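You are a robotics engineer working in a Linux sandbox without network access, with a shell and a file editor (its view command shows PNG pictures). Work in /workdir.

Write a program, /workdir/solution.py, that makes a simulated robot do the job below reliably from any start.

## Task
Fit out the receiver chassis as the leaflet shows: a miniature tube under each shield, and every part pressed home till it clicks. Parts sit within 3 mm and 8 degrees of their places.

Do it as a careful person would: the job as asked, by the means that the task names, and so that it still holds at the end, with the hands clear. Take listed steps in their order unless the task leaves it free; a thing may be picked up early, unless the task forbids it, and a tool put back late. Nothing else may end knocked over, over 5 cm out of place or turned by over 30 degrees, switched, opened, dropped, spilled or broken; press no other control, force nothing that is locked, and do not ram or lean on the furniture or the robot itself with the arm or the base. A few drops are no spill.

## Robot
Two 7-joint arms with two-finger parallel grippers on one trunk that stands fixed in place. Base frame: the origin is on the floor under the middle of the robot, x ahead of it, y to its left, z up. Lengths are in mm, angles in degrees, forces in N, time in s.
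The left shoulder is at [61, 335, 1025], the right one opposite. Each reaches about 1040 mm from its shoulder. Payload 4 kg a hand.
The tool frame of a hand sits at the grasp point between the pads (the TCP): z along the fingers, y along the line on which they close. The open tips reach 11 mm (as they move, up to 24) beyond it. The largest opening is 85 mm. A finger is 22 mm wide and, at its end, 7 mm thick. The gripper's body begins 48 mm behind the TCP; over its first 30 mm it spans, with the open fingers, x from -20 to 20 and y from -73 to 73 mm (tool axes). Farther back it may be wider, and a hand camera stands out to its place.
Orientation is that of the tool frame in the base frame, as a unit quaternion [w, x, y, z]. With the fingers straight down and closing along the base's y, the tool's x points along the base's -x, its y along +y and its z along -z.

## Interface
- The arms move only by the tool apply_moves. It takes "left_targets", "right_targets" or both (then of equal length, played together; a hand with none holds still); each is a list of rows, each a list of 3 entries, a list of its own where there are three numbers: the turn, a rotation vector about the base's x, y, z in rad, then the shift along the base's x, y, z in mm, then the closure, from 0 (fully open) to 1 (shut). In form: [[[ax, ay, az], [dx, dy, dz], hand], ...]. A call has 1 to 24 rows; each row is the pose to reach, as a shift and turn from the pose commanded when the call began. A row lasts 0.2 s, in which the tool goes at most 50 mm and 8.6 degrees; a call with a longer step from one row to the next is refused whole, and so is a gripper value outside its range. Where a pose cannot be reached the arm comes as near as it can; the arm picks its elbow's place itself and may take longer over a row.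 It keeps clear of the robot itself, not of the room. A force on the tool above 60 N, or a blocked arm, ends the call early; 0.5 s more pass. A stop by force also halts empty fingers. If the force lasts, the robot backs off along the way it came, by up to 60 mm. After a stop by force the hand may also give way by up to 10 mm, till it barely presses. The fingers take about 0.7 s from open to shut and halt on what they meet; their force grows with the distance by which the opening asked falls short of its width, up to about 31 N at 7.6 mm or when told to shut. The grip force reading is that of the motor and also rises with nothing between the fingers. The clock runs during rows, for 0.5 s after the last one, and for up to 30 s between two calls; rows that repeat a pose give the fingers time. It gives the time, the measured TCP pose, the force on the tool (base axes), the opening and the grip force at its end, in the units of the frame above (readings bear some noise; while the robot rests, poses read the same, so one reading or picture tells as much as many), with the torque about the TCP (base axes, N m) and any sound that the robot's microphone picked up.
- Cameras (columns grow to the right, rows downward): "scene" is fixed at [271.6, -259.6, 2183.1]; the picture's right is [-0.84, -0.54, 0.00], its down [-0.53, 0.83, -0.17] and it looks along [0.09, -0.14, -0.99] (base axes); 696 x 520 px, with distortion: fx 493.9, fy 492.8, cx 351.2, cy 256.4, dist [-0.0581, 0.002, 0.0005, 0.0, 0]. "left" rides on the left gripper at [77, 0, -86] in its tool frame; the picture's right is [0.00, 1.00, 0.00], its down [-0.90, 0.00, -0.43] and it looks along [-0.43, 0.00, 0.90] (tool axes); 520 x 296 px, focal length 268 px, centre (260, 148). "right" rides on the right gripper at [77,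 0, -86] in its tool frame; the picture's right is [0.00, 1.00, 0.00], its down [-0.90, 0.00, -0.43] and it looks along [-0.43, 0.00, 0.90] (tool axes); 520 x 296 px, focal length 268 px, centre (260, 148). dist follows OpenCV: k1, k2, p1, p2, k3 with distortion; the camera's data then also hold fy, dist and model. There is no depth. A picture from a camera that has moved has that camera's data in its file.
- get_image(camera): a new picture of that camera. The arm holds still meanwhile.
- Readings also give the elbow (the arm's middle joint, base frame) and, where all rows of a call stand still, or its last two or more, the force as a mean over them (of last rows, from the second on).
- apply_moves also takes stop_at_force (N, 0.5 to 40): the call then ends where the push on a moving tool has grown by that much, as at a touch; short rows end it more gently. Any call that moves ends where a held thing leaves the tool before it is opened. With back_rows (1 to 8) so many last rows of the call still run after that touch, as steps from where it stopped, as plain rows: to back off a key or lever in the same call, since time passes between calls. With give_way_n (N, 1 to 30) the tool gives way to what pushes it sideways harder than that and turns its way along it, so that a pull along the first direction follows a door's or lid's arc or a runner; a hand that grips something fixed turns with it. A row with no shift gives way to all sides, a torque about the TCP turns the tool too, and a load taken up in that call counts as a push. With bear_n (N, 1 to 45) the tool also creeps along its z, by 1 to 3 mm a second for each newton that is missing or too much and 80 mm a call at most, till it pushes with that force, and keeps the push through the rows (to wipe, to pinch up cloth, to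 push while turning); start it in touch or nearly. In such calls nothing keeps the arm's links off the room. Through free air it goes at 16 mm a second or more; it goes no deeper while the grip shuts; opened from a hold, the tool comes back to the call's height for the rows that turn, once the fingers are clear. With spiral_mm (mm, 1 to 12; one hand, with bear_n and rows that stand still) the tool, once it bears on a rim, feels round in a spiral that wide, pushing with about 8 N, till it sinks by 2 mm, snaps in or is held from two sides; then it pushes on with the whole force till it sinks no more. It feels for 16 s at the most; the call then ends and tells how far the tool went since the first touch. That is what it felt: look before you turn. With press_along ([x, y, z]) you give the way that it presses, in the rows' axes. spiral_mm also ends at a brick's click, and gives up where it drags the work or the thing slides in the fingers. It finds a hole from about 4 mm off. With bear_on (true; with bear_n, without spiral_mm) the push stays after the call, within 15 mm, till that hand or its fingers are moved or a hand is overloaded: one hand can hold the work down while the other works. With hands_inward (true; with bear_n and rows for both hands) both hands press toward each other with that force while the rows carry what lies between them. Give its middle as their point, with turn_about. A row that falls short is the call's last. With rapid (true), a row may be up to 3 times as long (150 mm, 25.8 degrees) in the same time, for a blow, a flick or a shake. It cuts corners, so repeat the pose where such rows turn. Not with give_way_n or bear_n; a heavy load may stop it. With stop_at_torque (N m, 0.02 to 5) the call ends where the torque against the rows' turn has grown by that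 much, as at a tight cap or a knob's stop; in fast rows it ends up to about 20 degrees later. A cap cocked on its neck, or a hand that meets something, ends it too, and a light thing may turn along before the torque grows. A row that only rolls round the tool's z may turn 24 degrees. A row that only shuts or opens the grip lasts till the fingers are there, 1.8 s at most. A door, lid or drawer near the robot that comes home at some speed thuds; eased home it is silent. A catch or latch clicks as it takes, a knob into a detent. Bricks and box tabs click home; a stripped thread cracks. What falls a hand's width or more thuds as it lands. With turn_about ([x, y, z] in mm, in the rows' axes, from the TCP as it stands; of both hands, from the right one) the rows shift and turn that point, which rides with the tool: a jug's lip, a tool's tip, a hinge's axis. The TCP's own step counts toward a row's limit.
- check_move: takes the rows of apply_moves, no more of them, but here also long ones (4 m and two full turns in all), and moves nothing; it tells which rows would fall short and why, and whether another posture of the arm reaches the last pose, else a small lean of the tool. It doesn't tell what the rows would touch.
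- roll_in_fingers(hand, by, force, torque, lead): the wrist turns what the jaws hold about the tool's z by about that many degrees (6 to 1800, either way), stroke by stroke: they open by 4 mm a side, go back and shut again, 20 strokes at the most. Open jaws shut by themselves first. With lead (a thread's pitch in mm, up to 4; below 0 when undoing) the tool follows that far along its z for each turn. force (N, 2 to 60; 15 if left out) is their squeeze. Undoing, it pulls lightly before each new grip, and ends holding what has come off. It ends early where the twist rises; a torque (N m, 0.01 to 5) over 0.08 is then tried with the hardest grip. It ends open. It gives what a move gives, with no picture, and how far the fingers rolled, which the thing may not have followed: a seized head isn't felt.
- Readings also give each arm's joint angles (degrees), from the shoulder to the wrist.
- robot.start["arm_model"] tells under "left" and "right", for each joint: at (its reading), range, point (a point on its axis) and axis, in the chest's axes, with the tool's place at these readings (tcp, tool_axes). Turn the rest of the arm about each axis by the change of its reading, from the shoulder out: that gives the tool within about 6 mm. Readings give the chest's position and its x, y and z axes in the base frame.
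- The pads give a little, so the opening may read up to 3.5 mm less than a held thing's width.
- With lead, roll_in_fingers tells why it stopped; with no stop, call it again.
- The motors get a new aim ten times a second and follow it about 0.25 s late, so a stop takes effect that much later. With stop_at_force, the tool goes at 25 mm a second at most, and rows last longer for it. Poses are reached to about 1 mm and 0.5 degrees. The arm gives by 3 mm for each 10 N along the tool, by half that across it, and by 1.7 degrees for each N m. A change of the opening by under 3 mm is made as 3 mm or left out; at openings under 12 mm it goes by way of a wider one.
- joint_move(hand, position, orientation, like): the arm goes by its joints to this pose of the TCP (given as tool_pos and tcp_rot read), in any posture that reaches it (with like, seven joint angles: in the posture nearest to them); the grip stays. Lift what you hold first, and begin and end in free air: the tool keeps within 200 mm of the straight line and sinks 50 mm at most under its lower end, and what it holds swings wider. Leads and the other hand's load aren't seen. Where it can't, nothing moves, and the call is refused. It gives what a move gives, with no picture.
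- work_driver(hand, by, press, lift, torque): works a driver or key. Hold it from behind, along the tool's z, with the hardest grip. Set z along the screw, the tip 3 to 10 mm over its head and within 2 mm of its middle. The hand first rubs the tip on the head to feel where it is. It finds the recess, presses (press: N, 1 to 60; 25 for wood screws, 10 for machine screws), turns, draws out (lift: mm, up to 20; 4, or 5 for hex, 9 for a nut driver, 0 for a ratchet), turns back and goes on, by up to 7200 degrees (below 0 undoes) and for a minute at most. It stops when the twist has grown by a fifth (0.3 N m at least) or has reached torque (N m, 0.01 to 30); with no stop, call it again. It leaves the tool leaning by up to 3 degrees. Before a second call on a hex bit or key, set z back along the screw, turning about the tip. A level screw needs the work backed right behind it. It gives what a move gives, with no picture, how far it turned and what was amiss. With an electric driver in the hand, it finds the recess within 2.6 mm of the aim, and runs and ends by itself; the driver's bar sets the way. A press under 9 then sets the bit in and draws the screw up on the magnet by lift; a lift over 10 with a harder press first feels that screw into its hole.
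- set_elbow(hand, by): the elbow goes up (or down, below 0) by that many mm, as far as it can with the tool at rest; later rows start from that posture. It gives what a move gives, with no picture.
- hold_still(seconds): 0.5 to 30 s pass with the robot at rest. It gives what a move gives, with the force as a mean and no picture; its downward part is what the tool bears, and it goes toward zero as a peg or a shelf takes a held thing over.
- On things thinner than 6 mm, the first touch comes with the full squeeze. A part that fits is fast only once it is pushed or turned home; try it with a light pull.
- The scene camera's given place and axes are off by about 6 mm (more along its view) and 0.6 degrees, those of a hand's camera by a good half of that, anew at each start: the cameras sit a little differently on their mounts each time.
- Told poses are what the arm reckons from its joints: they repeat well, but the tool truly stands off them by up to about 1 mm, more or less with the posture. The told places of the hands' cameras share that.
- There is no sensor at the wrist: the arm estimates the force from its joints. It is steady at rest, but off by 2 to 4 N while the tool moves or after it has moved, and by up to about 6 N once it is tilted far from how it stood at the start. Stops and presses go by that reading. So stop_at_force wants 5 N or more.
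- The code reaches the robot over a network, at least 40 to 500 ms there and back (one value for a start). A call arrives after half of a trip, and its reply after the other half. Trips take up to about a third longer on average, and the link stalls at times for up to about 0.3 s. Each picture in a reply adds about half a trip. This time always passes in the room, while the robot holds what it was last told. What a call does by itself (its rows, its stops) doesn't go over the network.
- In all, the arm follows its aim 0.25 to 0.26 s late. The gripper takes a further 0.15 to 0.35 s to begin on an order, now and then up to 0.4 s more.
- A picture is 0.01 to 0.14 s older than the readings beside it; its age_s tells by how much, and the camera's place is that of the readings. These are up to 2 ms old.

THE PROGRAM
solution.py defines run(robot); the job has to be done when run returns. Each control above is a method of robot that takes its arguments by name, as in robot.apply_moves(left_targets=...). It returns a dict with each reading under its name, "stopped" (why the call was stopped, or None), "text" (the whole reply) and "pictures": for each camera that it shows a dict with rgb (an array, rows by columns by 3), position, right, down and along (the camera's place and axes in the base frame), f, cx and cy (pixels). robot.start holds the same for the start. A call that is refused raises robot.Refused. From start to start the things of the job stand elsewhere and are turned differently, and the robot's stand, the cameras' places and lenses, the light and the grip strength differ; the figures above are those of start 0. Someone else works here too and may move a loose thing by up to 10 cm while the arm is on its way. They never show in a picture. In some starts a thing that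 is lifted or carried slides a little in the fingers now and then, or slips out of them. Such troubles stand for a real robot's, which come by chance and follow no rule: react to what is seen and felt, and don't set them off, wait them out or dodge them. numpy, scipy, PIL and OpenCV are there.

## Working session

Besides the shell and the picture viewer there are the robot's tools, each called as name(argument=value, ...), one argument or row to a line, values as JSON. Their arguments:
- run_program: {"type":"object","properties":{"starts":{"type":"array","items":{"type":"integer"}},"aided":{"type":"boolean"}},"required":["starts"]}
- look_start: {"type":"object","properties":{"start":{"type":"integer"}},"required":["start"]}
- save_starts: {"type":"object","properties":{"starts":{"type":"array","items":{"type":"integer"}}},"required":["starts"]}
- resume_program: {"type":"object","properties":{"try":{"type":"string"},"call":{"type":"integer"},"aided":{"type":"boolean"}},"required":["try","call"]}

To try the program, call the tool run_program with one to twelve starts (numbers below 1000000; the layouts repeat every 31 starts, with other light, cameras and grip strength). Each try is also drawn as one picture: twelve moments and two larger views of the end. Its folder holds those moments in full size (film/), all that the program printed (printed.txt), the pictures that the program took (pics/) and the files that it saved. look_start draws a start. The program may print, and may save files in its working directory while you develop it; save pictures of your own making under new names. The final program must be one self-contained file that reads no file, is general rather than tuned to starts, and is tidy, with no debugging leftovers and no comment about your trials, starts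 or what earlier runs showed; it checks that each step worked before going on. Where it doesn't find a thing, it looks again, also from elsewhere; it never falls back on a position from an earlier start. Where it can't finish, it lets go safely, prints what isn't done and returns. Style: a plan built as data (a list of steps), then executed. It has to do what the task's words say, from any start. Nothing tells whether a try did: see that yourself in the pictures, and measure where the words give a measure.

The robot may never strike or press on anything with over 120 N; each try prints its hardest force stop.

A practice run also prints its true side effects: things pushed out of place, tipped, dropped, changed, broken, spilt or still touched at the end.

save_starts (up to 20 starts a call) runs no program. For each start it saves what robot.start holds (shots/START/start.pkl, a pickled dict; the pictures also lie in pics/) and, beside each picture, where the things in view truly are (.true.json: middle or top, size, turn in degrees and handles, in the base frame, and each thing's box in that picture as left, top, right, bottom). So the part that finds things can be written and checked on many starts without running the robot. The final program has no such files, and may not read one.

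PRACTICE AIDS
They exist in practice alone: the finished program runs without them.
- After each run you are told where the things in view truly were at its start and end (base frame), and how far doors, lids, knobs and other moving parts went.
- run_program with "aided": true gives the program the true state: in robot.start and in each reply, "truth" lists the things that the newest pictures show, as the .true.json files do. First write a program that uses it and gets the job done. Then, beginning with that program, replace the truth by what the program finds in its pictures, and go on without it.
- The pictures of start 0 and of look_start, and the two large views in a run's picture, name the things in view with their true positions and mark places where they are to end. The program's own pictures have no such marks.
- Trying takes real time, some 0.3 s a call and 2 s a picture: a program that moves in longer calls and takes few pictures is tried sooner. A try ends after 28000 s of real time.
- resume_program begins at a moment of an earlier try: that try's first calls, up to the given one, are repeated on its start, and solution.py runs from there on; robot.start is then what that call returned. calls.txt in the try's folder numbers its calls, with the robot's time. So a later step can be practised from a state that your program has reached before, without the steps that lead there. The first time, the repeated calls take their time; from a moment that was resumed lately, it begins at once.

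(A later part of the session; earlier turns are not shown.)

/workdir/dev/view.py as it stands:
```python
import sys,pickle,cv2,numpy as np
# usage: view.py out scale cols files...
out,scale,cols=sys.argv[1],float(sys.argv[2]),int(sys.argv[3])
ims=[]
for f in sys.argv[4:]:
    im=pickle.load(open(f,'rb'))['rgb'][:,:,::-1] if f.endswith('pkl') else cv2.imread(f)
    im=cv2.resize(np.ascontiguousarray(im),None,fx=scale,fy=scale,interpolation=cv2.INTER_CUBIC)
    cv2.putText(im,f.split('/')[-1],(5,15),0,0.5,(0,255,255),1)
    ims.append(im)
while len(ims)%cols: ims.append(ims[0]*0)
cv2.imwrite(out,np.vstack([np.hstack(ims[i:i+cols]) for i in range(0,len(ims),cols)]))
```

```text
truly, at the end (base frame, mm): filter capacitor middle [784.0, -404.0, 784.0], turned -76.0 degrees; tall glass tube middle [784.0, 94.0, 793.0], turned -95.0 degrees; short glass tube middle [796.0, -452.0, 782.0], turned -76.0 degrees; black metal tube middle [780.0, 44.0, 776.0], turned -95.0 degrees; red metal tube middle [728.0, 48.0, 776.0], turned -95.0 degrees; miniature tube middle [629.0, 107.0, 775.0], turned -95.0 degrees; tube shield middle [625.0, 57.0, 783.0], turned -95.0 degrees; miniature tube middle [676.0, 52.0, 775.0], turned -95.0 degrees; tube shield middle [680.0, 102.0, 783.0], turned -95.0 degrees; miniature tube middle [645.0, -491.0, 775.0], turned -76.0 degrees; tube shield middle [633.0, -443.0, 783.0], turned -76.0 degrees; miniature tube middle [683.0, -430.0, 775.0], turned -76.0 degrees; tube shield middle [696.0, -478.0, 783.0], turned -76.0 degrees; red coil can middle [734.0, -417.0, 777.0], turned -76.0 degrees; yellow coil can middle [732.0, 98.0, 777.0], turned -95.0 degrees; green coil can middle [746.0, -465.0, 777.0], turned -76.0 degrees
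sR00 [ 639.6 -200.  1078. ] [ 0.32  0.4  -0.72] [14.3, 22.1, -2.5, 78.4, 9.4, 55.6, -20.1]
sR01 [ 648.8 -400.   960. ] [-0.47 -0.5  -0.21] [-13.4, 27.4, -6.5, 93.2, -1.2, 34.7, 9.2]
sR02 [ 654.3 -262.   958. ] [-0.09  0.6   0.4 ] [38.9, 35.8, 37.7, 85.1, -4.4, 46.8, -42.7]
sR03 [ 585.7 -170.   927.6] [-0.11 -0.1  -0.39] [60.6, 29.2, 45.1, 123.5, 9.5, -7.0, -37.0]
sR04 [ 645.9 -190.2  948. ] [-0.09  0.03  0.7 ] [-17.9, 37.2, -40.6, 88.0, 18.3, 40.2, 16.5]
sR05 [ 680.5 -168.1  931.1] [-0.22  0.24  0.07] [5.1, 46.9, -22.0, 60.2, 18.6, 68.2, -15.4]
sL00 [658.9  90.  980. ] [-0.14 -0.2  -0.11] [27.5, 33.7, 0.8, 77.6, 14.5, 47.2, -34.8]
sL01 [649.7  -8.1 950. ] [0.12 1.12 1.  ] [42.7, 44.1, 8.9, 63.7, 15.8, 57.6, -58.9]
sL02 [597.6 -30.  937. ] [0.25 0.43 0.38] [58.8, 33.1, 26.5, 105.4, 39.4, 2.0, -60.5]
sL03 [652.  -94.2 948. ] [ 0.25  0.02 -0.5 ] [15.6, 51.6, -38.6, 59.0, 26.8, 53.2, 7.8]
sL04 [667.6 -63.5 941.1] [ 0.03  0.23 -0.46] [27.4, 59.8, -25.7, 31.9, 24.8, 81.2, -15.9]

start 36: the program ran to its end; ended at 54 s after 27 calls; force stops 0; side effects: none; picture: runs/009_start36/film.png
truly, at the start (base frame, mm): filter capacitor middle [796.0, -369.0, 784.0], turned -83.0 degrees; tall glass tube middle [767.0, 103.0, 793.0], turned -87.0 degrees; short glass tube middle [802.0, -419.0, 782.0], turned -83.0 degrees; black metal tube middle [770.0, 53.0, 776.0], turned -87.0 degrees; red metal tube middle [718.0, 50.0, 776.0], turned -87.0 degrees; miniature tube middle [612.0, 94.0, 775.0], turned -87.0 degrees; tube shield middle [614.0, 44.0, 783.0], turned -87.0 degrees; miniature tube middle [666.0, 47.0, 775.0], turned -87.0 degrees; tube shield middle [664.0, 97.0, 783.0], turned -87.0 degrees; miniature tube middle [647.0, -437.0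, 775.0], turned -83.0 degrees; tube shield middle [641.0, -387.0, 783.0], turned -83.0 degrees; miniature tube middle [693.0, -381.0, 775.0], turned -83.0 degrees; tube shield middle [698.0, -431.0, 783.0], turned -83.0 degrees; red coil can middle [744.0, -375.0, 777.0], turned -83.0 degrees; yellow coil can middle [715.0, 100.0, 777.0], turned -87.0 degrees; green coil can middle [750.0, -425.0, 777.0], turned -83.0 degrees
truly, at the end (base frame, mm): filter capacitor middle [796.0, -369.0, 784.0], turned -83.0 degrees; tall glass tube middle [767.0, 103.0, 793.0], turned -87.0 degrees; short glass tube middle [802.0, -419.0, 782.0], turned -83.0 degrees; black metal tube middle [770.0, 53.0, 776.0], turned -87.0 degrees; red metal tube middle [718.0, 50.0, 776.0], turned -87.0 degrees; tube shield middle [614.0, 44.0, 783.0], turned -87.0 degrees; miniature tube middle [666.0, 47.0, 775.0], turned -87.0 degrees; tube shield middle [664.0, 97.0, 783.0], turned -87.0 degrees; miniature tube middle [647.0, -437.0, 775.0], turned -83.0 degrees; tube shield middle [641.0, -387.0, 783.0], turned -83.0 degrees; miniature tube middle [693.0, -381.0, 775.0], turned -83.0 degrees; tube shield middle [698.0, -431.0, 783.0], turned -83.0 degrees; red coil can middle [744.0, -375.0, 777.0], turned -83.0 degrees; yellow coil can middle [715.0, 100.0, 777.0], turned -87.0 degrees; green coil can middle [750.0, -425.0, 777.0], turned -83.0 degrees; fluted knob middle [560.0, 91.0, 765.0], turned -87.0 degrees
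sR00 [ 639.6 -200.  1078. ] [-0.18  0.4   0.38] [15.2, 22.0, -1.1, 78.3, 8.5, 55.8, -19.3]
sR01 [ 648.8 -400.   960. ] [-0.47 -0.6  -0.21] [-12.6, 27.4, -5.2, 93.1, -2.5, 35.0, 10.4]
sR02 [ 654.3 -262.   958. ] [-0.09  0.7   0.5 ] [38.8, 35.8, 37.9, 85.0, -5.0, 47.0, -42.4]
sR03 [ 585.7 -170.   927.6] [-0.31 -0.4  -0.39] [60.5, 29.2, 45.0, 123.6, 9.0, -7.2, -36.6]
sR04 [ 645.9 -190.2  948. ] [ 0.31 -0.37 -0.  ] [-18.2, 37.6, -41.3, 87.7, 19.1, 40.5, 15.9]
sR05 [ 680.5 -168.1  931.1] [ 0.28  0.24 -0.33] [4.5, 46.9, -23.0, 60.6, 19.2, 67.7, -15.6]
sL00 [658.9  90.  980. ] [-0.34 -0.3  -0.21] [27.3, 33.8, 0.5, 77.5, 14.6, 47.3, -34.6]
sL01 [649.7  -8.1 950. ] [-0.28  0.12 -0.  ] [42.7, 44.3, 8.7, 63.4, 15.8, 57.9, -58.9]
sL02 [597.6 -30.  937. ] [-0.35  0.23 -0.02] [58.7, 33.1, 26.4, 105.4, 39.6, 2.0, -60.7]
sL03 [652.  -94.2 948. ] [ 0.05 -0.08 -0.  ] [15.6, 51.5, -38.4, 59.2, 26.5, 53.0, 7.8]
sL04 [667.6 -63.5 941.1] [-0.07  0.03 -0.26] [27.3, 59.7, -25.6, 32.2, 24.4, 81.0, -15.8]

start 37: the program ran to its end; ended at 47 s after 27 calls; force stops 0; side effects: none; picture: runs/009_start37/film.png
truly, at the start (base frame, mm): filter capacitor middle [808.0, -415.0, 784.0], turned -92.0 degrees; tall glass tube middle [766.0, 137.0, 793.0], turned -83.0 degrees; short glass tube middle [806.0, -465.0, 782.0], turned -92.0 degrees; black metal tube middle [772.0, 87.0, 776.0], turned -83.0 degrees; red metal tube middle [720.0, 81.0, 776.0], turned -83.0 degrees; miniature tube middle [611.0, 118.0, 775.0], turned -83.0 degrees; tube shield middle [617.0, 68.0, 783.0], turned -83.0 degrees; miniature tube middle [668.0, 75.0, 775.0], turned -83.0 degrees; tube shield middle [662.0, 124.0, 783.0], turned -83.0 degrees; miniature tube middle [650.0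, -460.0, 775.0], turned -92.0 degrees; tube shield middle [652.0, -410.0, 783.0], turned -92.0 degrees; miniature tube middle [704.0, -412.0, 775.0], turned -92.0 degrees; tube shield middle [702.0, -462.0, 783.0], turned -92.0 degrees; red coil can middle [756.0, -413.0, 777.0], turned -92.0 degrees; yellow coil can middle [714.0, 131.0, 777.0], turned -83.0 degrees; green coil can middle [754.0, -463.0, 777.0], turned -92.0 degrees
truly, at the end (base frame, mm): filter capacitor middle [808.0, -415.0, 784.0], turned -92.0 degrees; tall glass tube middle [766.0, 137.0, 793.0], turned -83.0 degrees; short glass tube middle [806.0, -465.0, 782.0], turned -92.0 degrees; black metal tube middle [772.0, 87.0, 776.0], turned -83.0 degrees; red metal tube middle [720.0, 81.0, 776.0], turned -83.0 degrees; miniature tube middle [611.0, 118.0, 775.0], turned -83.0 degrees; tube shield middle [617.0, 68.0, 783.0], turned -83.0 degrees; miniature tube middle [668.0, 75.0, 775.0], turned -83.0 degrees; tube shield middle [662.0, 124.0, 783.0], turned -83.0 degrees; miniature tube middle [650.0, -460.0, 775.0], turned -92.0 degrees; tube shield middle [652.0, -410.0, 783.0], turned -92.0 degrees; miniature tube middle [704.0, -412.0, 775.0], turned -92.0 degrees; tube shield middle [702.0, -462.0, 783.0], turned -92.0 degrees; red coil can middle [756.0, -413.0, 777.0], turned -92.0 degrees; yellow coil can middle [714.0, 131.0, 777.0], turned -83.0 degrees; green coil can middle [754.0, -463.0, 777.0], turned -92.0 degrees
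sR00 [ 639.6 -200.  1078. ] [-0.38  0.3  -0.42] [14.9, 22.1, -1.8, 78.3, 9.2, 55.9, -20.0]
sR01 [ 648.8 -400.   960. ] [-0.57  0.1  -0.51] [-12.8, 27.4, -5.7, 93.2, -1.6, 34.8, 9.3]
sR02 [ 654.3 -262.   958. ] [ 0.01  0.6  -0.2 ] [38.8, 35.8, 37.5, 85.0, -4.4, 46.9, -42.7]
sR03 [ 585.7 -170.   927.6] [-0.71  0.4   0.11] [61.0, 29.2, 45.3, 123.3, 9.6, -6.4, -37.4]
sR04 [ 645.9 -190.2  948. ] [ 0.21 -0.37  0.9 ] [-18.5, 37.7, -41.8, 87.8, 19.6, 40.4, 15.8]
sR05 [ 680.5 -168.1  931.1] [-0.32  0.14 -0.63] [4.4, 46.9, -23.3, 60.7, 19.5, 67.8, -16.0]
sL00 [658.9  90.  980. ] [-0.14 -0.1   0.29] [26.9, 33.6, -0.1, 77.8, 15.1, 47.0, -35.2]
sL01 [649.7  -8.1 950. ] [0.32 0.82 0.1 ] [42.3, 44.3, 8.1, 63.4, 16.4, 58.0, -59.2]
sL02 [597.6 -30.  937. ] [-0.25  0.43 -0.02] [58.4, 33.0, 26.2, 105.5, 40.5, 1.8, -61.7]
sL03 [652.  -94.2 948. ] [-0.25  0.62  0.1 ] [15.7, 51.5, -38.3, 58.9, 26.3, 53.4, 7.9]
sL04 [667.6 -63.5 941.1] [0.43 0.23 0.44] [27.6, 60.0, -25.3, 31.3, 24.5, 81.7, -15.8]

start 38: the program ran to its end; ended at 56 s after 27 calls; force stops 0; side effects: none; picture: runs/009_start38/film.png
truly, at the start (base frame, mm): filter capacitor middle [774.0, -400.0, 784.0], turned -78.0 degrees; tall glass tube middle [758.0, 100.0, 793.0], turned -100.0 degrees; short glass tube middle [785.0, -449.0, 782.0], turned -78.0 degrees; black metal tube middle [750.0, 51.0, 776.0], turned -100.0 degrees; red metal tube middle [698.0, 59.0, 776.0], turned -100.0 degrees; miniature tube middle [604.0, 126.0, 775.0], turned -100.0 degrees; tube shield middle [596.0, 77.0, 783.0], turned -100.0 degrees; miniature tube middle [647.0, 68.0, 775.0], turned -100.0 degrees; tube shield middle [655.0, 117.0, 783.0], turned -100.0 degrees; miniature tube middle [633.0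, -482.0, 775.0], turned -78.0 degrees; tube shield middle [622.0, -434.0, 783.0], turned -78.0 degrees; miniature tube middle [673.0, -422.0, 775.0], turned -78.0 degrees; tube shield middle [684.0, -471.0, 783.0], turned -78.0 degrees; red coil can middle [724.0, -411.0, 777.0], turned -78.0 degrees; yellow coil can middle [707.0, 109.0, 777.0], turned -100.0 degrees; green coil can middle [734.0, -460.0, 777.0], turned -78.0 degrees
truly, at the end (base frame, mm): filter capacitor middle [774.0, -400.0, 784.0], turned -78.0 degrees; tall glass tube middle [758.0, 100.0, 793.0], turned -100.0 degrees; short glass tube middle [785.0, -449.0, 782.0], turned -78.0 degrees; black metal tube middle [750.0, 51.0, 776.0], turned -100.0 degrees; red metal tube middle [698.0, 59.0, 776.0], turned -100.0 degrees; miniature tube middle [604.0, 126.0, 775.0], turned -100.0 degrees; tube shield middle [596.0, 77.0, 783.0], turned -100.0 degrees; miniature tube middle [647.0, 68.0, 775.0], turned -100.0 degrees; tube shield middle [655.0, 117.0, 783.0], turned -100.0 degrees; miniature tube middle [633.0, -482.0, 775.0], turned -78.0 degrees; tube shield middle [622.0, -434.0, 783.0], turned -78.0 degrees; miniature tube middle [673.0, -422.0, 775.0], turned -78.0 degrees; tube shield middle [684.0, -471.0, 783.0], turned -78.0 degrees; red coil can middle [724.0, -411.0, 777.0], turned -78.0 degrees; yellow coil can middle [707.0, 109.0, 777.0], turned -100.0 degrees; green coil can middle [734.0, -460.0, 777.0], turned -78.0 degrees
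sR00 [ 639.6 -200.  1078. ] [-0.38  0.3   0.08] [14.8, 22.1, -2.0, 78.3, 9.4, 55.9, -20.1]
sR01 [ 648.8 -400.   960. ] [-0.17 -0.2  -0.61] [-12.8, 27.4, -5.9, 93.2, -1.3, 34.7, 9.1]
sR02 [ 654.3 -262.   958. ] [0.41 0.5  0.1 ] [38.7, 35.7, 37.7, 85.2, -4.8, 46.6, -42.5]
sR03 [ 585.7 -170.   927.6] [-0.01 -0.2   0.11] [60.4, 29.1, 44.9, 123.7, 9.4, -7.4, -36.9]
sR04 [ 645.9 -190.2  948. ] [ 0.01 -0.57  0.1 ] [-18.7, 37.6, -41.7, 88.2, 19.2, 40.0, 15.9]
sR05 [ 680.5 -168.1  931.1] [-0.12  0.24 -0.03] [4.7, 47.0, -23.0, 60.4, 19.4, 68.0, -15.7]
sL00 [658.9  90.  980. ] [-0.44  0.7  -0.01] [27.5, 33.6, 0.9, 77.8, 14.6, 47.0, -34.7]
sL01 [649.7  -8.1 950. ] [-0.58  0.72 -0.4 ] [43.0, 44.2, 9.1, 63.9, 15.8, 57.4, -59.3]
sL02 [597.6 -30.  937. ] [-0.15  0.83  0.18] [58.9, 33.1, 26.7, 105.5, 39.3, 1.8, -60.6]
sL03 [652.  -94.2 948. ] [ 0.45  0.32 -0.2 ] [15.5, 51.9, -38.9, 58.5, 26.8, 53.9, 7.9]
sL04 [667.6 -63.5 941.1] [-0.27  0.93  0.64] [27.3, 59.7, -25.9, 32.1, 25.0, 81.2, -16.0]

start 39: the program ran to its end; ended at 56 s after 27 calls; force stops 0; side effects: none; picture: runs/009_start39/film.png
truly, at the start (base frame, mm): filter capacitor middle [747.0, -397.0, 784.0], turned -79.0 degrees; tall glass tube middle [806.0, 132.0, 793.0], turned -87.0 degrees; short glass tube middle [757.0, -446.0, 782.0], turned -79.0 degrees; black metal tube middle [808.0, 82.0, 776.0], turned -87.0 degrees; red metal tube middle [756.0, 80.0, 776.0], turned -87.0 degrees; miniature tube middle [650.0, 125.0, 775.0], turned -87.0 degrees; tube shield middle [652.0, 75.0, 783.0], turned -87.0 degrees; miniature tube middle [704.0, 77.0, 775.0], turned -87.0 degrees; tube shield middle [702.0, 127.0, 783.0], turned -87.0 degrees; miniature tube middle [604.0, -476.0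, 775.0], turned -79.0 degrees; tube shield middle [594.0, -427.0, 783.0], turned -79.0 degrees; miniature tube middle [645.0, -417.0, 775.0], turned -79.0 degrees; tube shield middle [655.0, -466.0, 783.0], turned -79.0 degrees; red coil can middle [696.0, -407.0, 777.0], turned -79.0 degrees; yellow coil can middle [754.0, 129.0, 777.0], turned -87.0 degrees; green coil can middle [706.0, -456.0, 777.0], turned -79.0 degrees
truly, at the end (base frame, mm): filter capacitor middle [747.0, -397.0, 784.0], turned -79.0 degrees; tall glass tube middle [806.0, 132.0, 793.0], turned -87.0 degrees; short glass tube middle [757.0, -446.0, 782.0], turned -79.0 degrees; black metal tube middle [808.0, 82.0, 776.0], turned -87.0 degrees; red metal tube middle [756.0, 80.0, 776.0], turned -87.0 degrees; miniature tube middle [650.0, 125.0, 775.0], turned -87.0 degrees; tube shield middle [652.0, 75.0, 783.0], turned -87.0 degrees; miniature tube middle [704.0, 77.0, 775.0], turned -87.0 degrees; tube shield middle [702.0, 127.0, 783.0], turned -87.0 degrees; miniature tube middle [604.0, -476.0, 775.0], turned -79.0 degrees; tube shield middle [594.0, -427.0, 783.0], turned -79.0 degrees; miniature tube middle [645.0, -417.0, 775.0], turned -79.0 degrees; tube shield middle [655.0, -466.0, 783.0], turned -79.0 degrees; red coil can middle [696.0, -407.0, 777.0], turned -79.0 degrees; yellow coil can middle [754.0, 129.0, 777.0], turned -87.0 degrees; green coil can middle [706.0, -456.0, 777.0], turned -79.0 degrees
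sR00 [ 639.6 -200.  1078. ] [-0.08  0.8  -0.42] [14.9, 22.1, -1.6, 78.1, 8.8, 55.9, -19.8]
sR01 [ 648.8 -400.   960. ] [ 0.13 -0.2  -0.31] [-12.7, 27.5, -5.6, 92.9, -2.0, 35.1, 9.7]
sR02 [ 654.3 -262.   958. ] [ 0.31  0.2  -0.2 ] [38.9, 35.8, 38.0, 85.3, -5.3, 46.6, -41.9]
sR03 [ 585.7 -170.   927.6] [-0.01 -0.4   0.31] [60.4, 29.0, 44.8, 123.4, 8.8, -6.8, -36.1]
sR04 [ 645.9 -190.2  948. ] [ 0.31 -0.37 -0.  ] [-18.2, 37.5, -41.1, 87.9, 18.9, 40.2, 16.2]
sR05 [ 680.5 -168.1  931.1] [-0.12  0.44 -0.83] [4.9, 46.9, -22.5, 60.4, 19.1, 68.0, -15.8]
sL00 [658.9  90.  980. ] [-0.14  0.1  -0.01] [27.8, 33.7, 1.3, 77.6, 14.2, 47.1, -34.8]
sL01 [649.7  -8.1 950. ] [ 0.12 -0.38 -0.7 ] [43.0, 44.4, 9.3, 63.4, 15.4, 57.8, -58.8]
sL02 [597.6 -30.  937. ] [-0.75  0.13 -0.02] [59.0, 33.1, 26.7, 105.6, 38.8, 1.7, -60.1]
sL03 [652.  -94.2 948. ] [ 0.05  0.02 -0.3 ] [15.7, 51.7, -38.5, 58.7, 26.6, 53.6, 7.7]
sL04 [667.6 -63.5 941.1] [-0.57 -0.07 -0.46] [27.5, 59.9, -25.6, 31.7, 24.6, 81.5, -15.9]

start 40: the program ran to its end; ended at 54 s after 27 calls; force stops 0; side effects: none; picture: runs/009_start40/film.png
truly, at the start (base frame, mm): filter capacitor middle [759.0, -377.0, 784.0], turned -90.0 degrees; tall glass tube middle [807.0, 115.0, 793.0], turned -92.0 degrees; short glass tube middle [759.0, -427.0, 782.0], turned -90.0 degrees; black metal tube middle [805.0, 65.0, 776.0], turned -92.0 degrees; red metal tube middle [753.0, 66.0, 776.0], turned -92.0 degrees; miniature tube middle [651.0, 119.0, 775.0], turned -92.0 degrees; tube shield middle [649.0, 69.0, 783.0], turned -92.0 degrees; miniature tube middle [701.0, 68.0, 775.0], turned -92.0 degrees; tube shield middle [703.0, 118.0, 783.0], turned -92.0 degrees; miniature tube middle [603.0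, -425.0, 775.0], turned -90.0 degrees; tube shield middle [603.0, -376.0, 783.0], turned -90.0 degrees; miniature tube middle [655.0, -376.0, 775.0], turned -90.0 degrees; tube shield middle [655.0, -426.0, 783.0], turned -90.0 degrees; red coil can middle [707.0, -376.0, 777.0], turned -90.0 degrees; yellow coil can middle [755.0, 116.0, 777.0], turned -92.0 degrees; green coil can middle [707.0, -426.0, 777.0], turned -90.0 degrees
truly, at the end (base frame, mm): filter capacitor middle [759.0, -377.0, 784.0], turned -90.0 degrees; tall glass tube middle [807.0, 115.0, 793.0], turned -92.0 degrees; short glass tube middle [759.0, -427.0, 782.0], turned -90.0 degrees; black metal tube middle [805.0, 65.0, 776.0], turned -92.0 degrees; red metal tube middle [753.0, 66.0, 776.0], turned -92.0 degrees; miniature tube middle [651.0, 119.0, 775.0], turned -92.0 degrees; tube shield middle [649.0, 69.0, 783.0], turned -92.0 degrees; miniature tube middle [701.0, 68.0, 775.0], turned -92.0 degrees; tube shield middle [703.0, 118.0, 783.0], turned -92.0 degrees; miniature tube middle [603.0, -425.0, 775.0], turned -90.0 degrees; tube shield middle [603.0, -376.0, 783.0], turned -90.0 degrees; miniature tube middle [655.0, -376.0, 775.0], turned -90.0 degrees; tube shield middle [655.0, -426.0, 783.0], turned -90.0 degrees; red coil can middle [707.0, -376.0, 777.0], turned -90.0 degrees; yellow coil can middle [755.0, 116.0, 777.0], turned -92.0 degrees; green coil can middle [707.0, -426.0, 777.0], turned -90.0 degrees
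sR00 [ 639.6 -200.  1078. ] [-0.38  0.3   0.38] [16.5, 21.9, 0.6, 78.4, 7.9, 55.6, -19.1]
sR01 [ 648.8 -400.   960. ] [-0.67 -0.2  -0.41] [-11.5, 27.2, -3.8, 93.3, -3.4, 34.7, 10.8]
sR02 [ 654.3 -262.   958. ] [-0.49  0.4  -0.1 ] [38.9, 35.7, 37.9, 85.4, -5.0, 46.4, -42.1]
sR03 [ 585.7 -170.   927.6] [-0.41  0.4  -0.49] [60.2, 29.0, 44.5, 123.2, 8.9, -6.3, -36.5]
sR04 [ 645.9 -190.2  948. ] [0.21 0.13 0.4 ] [-18.2, 37.5, -41.1, 87.9, 18.8, 40.2, 16.2]
sR05 [ 680.5 -168.1  931.1] [-0.02 -0.16  0.07] [4.9, 46.7, -22.5, 60.8, 19.2, 67.6, -15.9]
sL00 [658.9  90.  980. ] [-0.14 -0.6   0.19] [27.1, 33.6, 0.0, 77.9, 15.3, 46.8, -35.2]
sL01 [649.7  -8.1 950. ] [-0.28 -0.68 -0.6 ] [42.7, 44.5, 8.3, 63.4, 16.6, 58.0, -59.4]
sL02 [597.6 -30.  937. ] [-0.15 -0.17  0.28] [58.5, 33.0, 26.1, 105.4, 40.3, 1.9, -61.1]
sL03 [652.  -94.2 948. ] [ 0.25 -0.38 -0.  ] [15.8, 51.9, -38.6, 58.2, 26.5, 54.1, 8.0]
sL04 [667.6 -63.5 941.1] [-0.57  0.33 -0.56] [27.3, 59.5, -25.6, 32.7, 24.7, 80.6, -16.1]

start 41: the program ran to its end; ended at 45 s after 27 calls; force stops 0; side effects: none; picture: runs/009_start41/film.png
truly, at the start (base frame, mm): filter capacitor middle [778.0, -380.0, 784.0], turned -77.0 degrees; tall glass tube middle [780.0, 142.0, 793.0], turned -89.0 degrees; short glass tube middle [789.0, -429.0, 782.0], turned -77.0 degrees; black metal tube middle [781.0, 92.0, 776.0], turned -89.0 degrees; red metal tube middle [729.0, 92.0, 776.0], turned -89.0 degrees; miniature tube middle [624.0, 141.0, 775.0], turned -89.0 degrees; tube shield middle [625.0, 91.0, 783.0], turned -89.0 degrees; miniature tube middle [677.0, 91.0, 775.0], turned -89.0 degrees; tube shield middle [676.0, 141.0, 783.0], turned -89.0 degrees; miniature tube middle [637.0, -463.0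, 775.0], turned -77.0 degrees; tube shield middle [626.0, -415.0, 783.0], turned -77.0 degrees; miniature tube middle [677.0, -403.0, 775.0], turned -77.0 degrees; tube shield middle [688.0, -452.0, 783.0], turned -77.0 degrees; red coil can middle [727.0, -391.0, 777.0], turned -77.0 degrees; yellow coil can middle [728.0, 142.0, 777.0], turned -89.0 degrees; green coil can middle [738.0, -440.0, 777.0], turned -77.0 degrees
truly, at the end (base frame, mm): filter capacitor middle [778.0, -380.0, 784.0], turned -77.0 degrees; tall glass tube middle [780.0, 142.0, 793.0], turned -89.0 degrees; short glass tube middle [789.0, -429.0, 782.0], turned -77.0 degrees; black metal tube middle [781.0, 92.0, 776.0], turned -89.0 degrees; red metal tube middle [729.0, 92.0, 776.0], turned -89.0 degrees; miniature tube middle [624.0, 141.0, 775.0], turned -89.0 degrees; tube shield middle [625.0, 91.0, 783.0], turned -89.0 degrees; miniature tube middle [677.0, 91.0, 775.0], turned -89.0 degrees; tube shield middle [676.0, 141.0, 783.0], turned -89.0 degrees; miniature tube middle [637.0, -463.0, 775.0], turned -77.0 degrees; tube shield middle [626.0, -415.0, 783.0], turned -77.0 degrees; miniature tube middle [677.0, -403.0, 775.0], turned -77.0 degrees; tube shield middle [688.0, -452.0, 783.0], turned -77.0 degrees; red coil can middle [727.0, -391.0, 777.0], turned -77.0 degrees; yellow coil can middle [728.0, 142.0, 777.0], turned -89.0 degrees; green coil can middle [738.0, -440.0, 777.0], turned -77.0 degrees
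sR00 [ 639.6 -200.  1078. ] [ 0.12  0.3  -0.12] [14.6, 22.2, -2.3, 78.0, 9.4, 56.2, -20.2]
sR01 [ 648.8 -400.   960. ] [-0.17  0.2  -0.41] [-12.9, 27.5, -6.0, 93.0, -1.0, 35.0, 8.7]
sR02 [ 654.3 -262.   958. ] [0.21 0.1  0.6 ] [38.7, 35.7, 37.5, 85.1, -4.5, 46.8, -42.5]
sR03 [ 585.7 -170.   927.6] [ 0.09  0.   -0.39] [59.9, 28.9, 44.3, 123.4, 9.7, -6.8, -37.0]
sR04 [ 645.9 -190.2  948. ] [ 0.31 -0.17  0.8 ] [-17.8, 37.3, -40.5, 87.9, 18.2, 40.2, 16.9]
sR05 [ 680.5 -168.1  931.1] [-0.02  0.34  0.07] [5.1, 46.9, -21.9, 60.3, 18.4, 68.0, -15.4]
sL00 [658.9  90.  980. ] [ 0.16 -0.3   0.09] [27.7, 33.7, 1.2, 77.5, 14.2, 47.3, -34.6]
sL01 [649.7  -8.1 950. ] [ 0.12 -0.28  0.5 ] [43.0, 44.3, 9.3, 63.4, 15.4, 57.8, -58.8]
sL02 [597.6 -30.  937. ] [-0.35  0.03  0.38] [58.6, 33.0, 26.2, 105.4, 39.1, 2.0, -60.1]
sL03 [652.  -94.2 948. ] [ 0.15 -0.38 -0.4 ] [15.8, 51.8, -38.5, 58.3, 26.7, 53.9, 7.9]
sL04 [667.6 -63.5 941.1] [-0.17 -0.17 -0.16] [27.5, 59.7, -25.5, 32.1, 24.8, 81.1, -16.1]

start 42: the program ran to its end; ended at 51 s after 27 calls; force stops 0; side effects: none; picture: runs/009_start42/film.png
truly, at the start (base frame, mm): filter capacitor middle [752.0, -431.0, 784.0], turned -93.0 degrees; tall glass tube middle [779.0, 138.0, 793.0], turned -92.0 degrees; short glass tube middle [750.0, -481.0, 782.0], turned -93.0 degrees; black metal tube middle [777.0, 88.0, 776.0], turned -92.0 degrees; red metal tube middle [725.0, 90.0, 776.0], turned -92.0 degrees; miniature tube middle [623.0, 144.0, 775.0], turned -92.0 degrees; tube shield middle [621.0, 94.0, 783.0], turned -92.0 degrees; miniature tube middle [673.0, 92.0, 775.0], turned -92.0 degrees; tube shield middle [675.0, 142.0, 783.0], turned -92.0 degrees; miniature tube middle [594.0, -473.0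, 775.0], turned -93.0 degrees; tube shield middle [596.0, -423.0, 783.0], turned -93.0 degrees; miniature tube middle [648.0, -425.0, 775.0], turned -93.0 degrees; tube shield middle [646.0, -475.0, 783.0], turned -93.0 degrees; red coil can middle [700.0, -428.0, 777.0], turned -93.0 degrees; yellow coil can middle [727.0, 140.0, 777.0], turned -92.0 degrees; green coil can middle [698.0, -478.0, 777.0], turned -93.0 degrees
truly, at the end (base frame, mm): filter capacitor middle [752.0, -431.0, 784.0], turned -93.0 degrees; tall glass tube middle [779.0, 138.0, 793.0], turned -92.0 degrees; short glass tube middle [750.0, -481.0, 782.0], turned -93.0 degrees; black metal tube middle [777.0, 88.0, 776.0], turned -92.0 degrees; red metal tube middle [725.0, 90.0, 776.0], turned -92.0 degrees; miniature tube middle [623.0, 144.0, 775.0], turned -92.0 degrees; tube shield middle [621.0, 94.0, 783.0], turned -92.0 degrees; miniature tube middle [673.0, 92.0, 775.0], turned -92.0 degrees; tube shield middle [675.0, 142.0, 783.0], turned -92.0 degrees; miniature tube middle [594.0, -473.0, 775.0], turned -93.0 degrees; tube shield middle [596.0, -423.0, 783.0], turned -93.0 degrees; miniature tube middle [648.0, -425.0, 775.0], turned -93.0 degrees; tube shield middle [646.0, -475.0, 783.0], turned -93.0 degrees; red coil can middle [700.0, -428.0, 777.0], turned -93.0 degrees; yellow coil can middle [727.0, 140.0, 777.0], turned -92.0 degrees; green coil can middle [698.0, -478.0, 777.0], turned -93.0 degrees
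sR00 [ 639.6 -200.  1078. ] [0.22 0.2  0.38] [15.7, 22.2, -0.5, 78.0, 8.4, 56.1, -19.6]
sR01 [ 648.8 -400.   960. ] [ 0.03 -0.1  -0.61] [-12.1, 27.4, -4.6, 93.0, -2.6, 35.0, 9.9]
sR02 [ 654.3 -262.   958. ] [0.11 0.4  0.7 ] [38.7, 35.6, 37.5, 85.3, -4.4, 46.5, -42.5]
sR03 [ 585.7 -170.   927.6] [ 0.19  0.1  -0.29] [60.4, 29.2, 44.8, 123.4, 9.8, -6.9, -37.1]
sR04 [ 645.9 -190.2  948. ] [ 0.21 -0.27 -0.3 ] [-18.6, 37.8, -41.8, 87.8, 19.6, 40.5, 15.9]
sR05 [ 680.5 -168.1  931.1] [-0.42  0.34 -0.03] [4.6, 46.9, -23.2, 60.6, 19.6, 67.9, -16.1]
sL00 [658.9  90.  980. ] [-0.14 -0.6   0.09] [27.3, 33.6, 0.5, 77.7, 14.9, 47.1, -35.0]
sL01 [649.7  -8.1 950. ] [ 0.12 -0.38  0.4 ] [42.7, 44.3, 8.6, 63.6, 16.2, 57.7, -59.1]
sL02 [597.6 -30.  937. ] [-0.15  0.23  0.08] [59.1, 33.1, 26.8, 105.5, 39.9, 1.7, -61.4]
sL03 [652.  -94.2 948. ] [ 0.65  0.12 -0.  ] [15.7, 51.6, -38.4, 58.7, 26.5, 53.5, 8.0]
sL04 [667.6 -63.5 941.1] [-0.27 -0.27  0.04] [27.4, 59.8, -25.5, 32.0, 24.5, 81.2, -15.8]

start 43: the program ran to its end; ended at 46 s after 27 calls; force stops 0; side effects: none; picture: runs/009_start43/film.png
truly, at the start (base frame, mm): filter capacitor middle [783.0, -376.0, 784.0], turned -83.0 degrees; tall glass tube middle [760.0, 120.0, 793.0], turned -85.0 degrees; short glass tube middle [789.0, -425.0, 782.0], turned -83.0 degrees; black metal tube middle [764.0, 71.0, 776.0], turned -85.0 degrees; red metal tube middle [712.0, 66.0, 776.0], turned -85.0 degrees; miniature tube middle [605.0, 107.0, 775.0], turned -85.0 degrees; tube shield middle [609.0, 57.0, 783.0], turned -85.0 degrees; miniature tube middle [661.0, 62.0, 775.0], turned -85.0 degrees; tube shield middle [656.0, 112.0, 783.0], turned -85.0 degrees; miniature tube middle [635.0, -445.0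, 775.0], turned -83.0 degrees; tube shield middle [628.0, -396.0, 783.0], turned -83.0 degrees; miniature tube middle [680.0, -389.0, 775.0], turned -83.0 degrees; tube shield middle [686.0, -439.0, 783.0], turned -83.0 degrees; red coil can middle [731.0, -382.0, 777.0], turned -83.0 degrees; yellow coil can middle [708.0, 116.0, 777.0], turned -85.0 degrees; green coil can middle [738.0, -432.0, 777.0], turned -83.0 degrees
truly, at the end (base frame, mm): filter capacitor middle [783.0, -376.0, 784.0], turned -83.0 degrees; tall glass tube middle [760.0, 120.0, 793.0], turned -85.0 degrees; short glass tube middle [789.0, -425.0, 782.0], turned -83.0 degrees; black metal tube middle [764.0, 71.0, 776.0], turned -85.0 degrees; red metal tube middle [712.0, 66.0, 776.0], turned -85.0 degrees; miniature tube middle [605.0, 107.0, 775.0], turned -85.0 degrees; tube shield middle [609.0, 57.0, 783.0], turned -85.0 degrees; miniature tube middle [661.0, 62.0, 775.0], turned -85.0 degrees; tube shield middle [656.0, 112.0, 783.0], turned -85.0 degrees; miniature tube middle [635.0, -445.0, 775.0], turned -83.0 degrees; tube shield middle [628.0, -396.0, 783.0], turned -83.0 degrees; miniature tube middle [680.0, -389.0, 775.0], turned -83.0 degrees; tube shield middle [686.0, -439.0, 783.0], turned -83.0 degrees; red coil can middle [731.0, -382.0, 777.0], turned -83.0 degrees; yellow coil can middle [708.0, 116.0, 777.0], turned -85.0 degrees; green coil can middle [738.0, -432.0, 777.0], turned -83.0 degrees
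sR00 [ 639.6 -200.  1078. ] [-0.18  0.6  -0.02] [14.6, 22.1, -2.4, 78.3, 9.6, 55.8, -20.1]
sR01 [ 648.8 -400.   960. ] [-0.17 -0.4  -0.21] [-13.1, 27.4, -6.2, 93.2, -1.0, 34.7, 9.1]
sR02 [ 654.3 -262.   958. ] [0.11 0.8  0.5 ] [38.5, 35.8, 37.3, 84.6, -4.6, 47.4, -42.6]
sR03 [ 585.7 -170.   927.6] [-0.11  0.2  -0.09] [60.7, 29.2, 45.1, 123.4, 9.8, -6.9, -37.5]
sR04 [ 645.9 -190.2  948. ] [ 0.11 -0.57  0.5 ] [-18.6, 37.8, -41.8, 87.6, 19.3, 40.7, 16.1]
sR05 [ 680.5 -168.1  931.1] [-0.02  0.04 -0.23] [4.5, 46.9, -23.1, 60.7, 19.4, 67.7, -16.0]
sL00 [658.9  90.  980. ] [ 0.06 -0.3   0.19] [27.1, 33.7, 0.0, 77.6, 15.4, 47.2, -35.3]
sL01 [649.7  -8.1 950. ] [-0.68 -0.78 -0.8 ] [42.4, 44.5, 8.0, 63.3, 16.4, 58.1, -59.3]
sL02 [597.6 -30.  937. ] [-0.85 -0.17 -0.12] [57.9, 32.9, 25.5, 105.4, 40.9, 2.0, -61.4]
sL03 [652.  -94.2 948. ] [-0.35 -0.38  0.3 ] [15.9, 51.7, -38.2, 58.4, 26.1, 53.8, 7.9]
sL04 [667.6 -63.5 941.1] [-0.07 -0.17 -0.16] [27.3, 59.6, -25.4, 32.4, 24.2, 80.8, -15.8]
```

```bash
ls /workdir/runs
```

```text
002_start1
004_start0
005_start0
006_start0
007_start0
008_start0
009_start32
009_start33
009_start34
009_start35
009_start36
009_start37
009_start38
009_start39
009_start40
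009_start41
009_start42
009_start43
```

```bash
cd /workdir; python3 dev/view.py v/a.png 1 3 runs/009_start*/sR00.pkl
```

```text
(no output)
```

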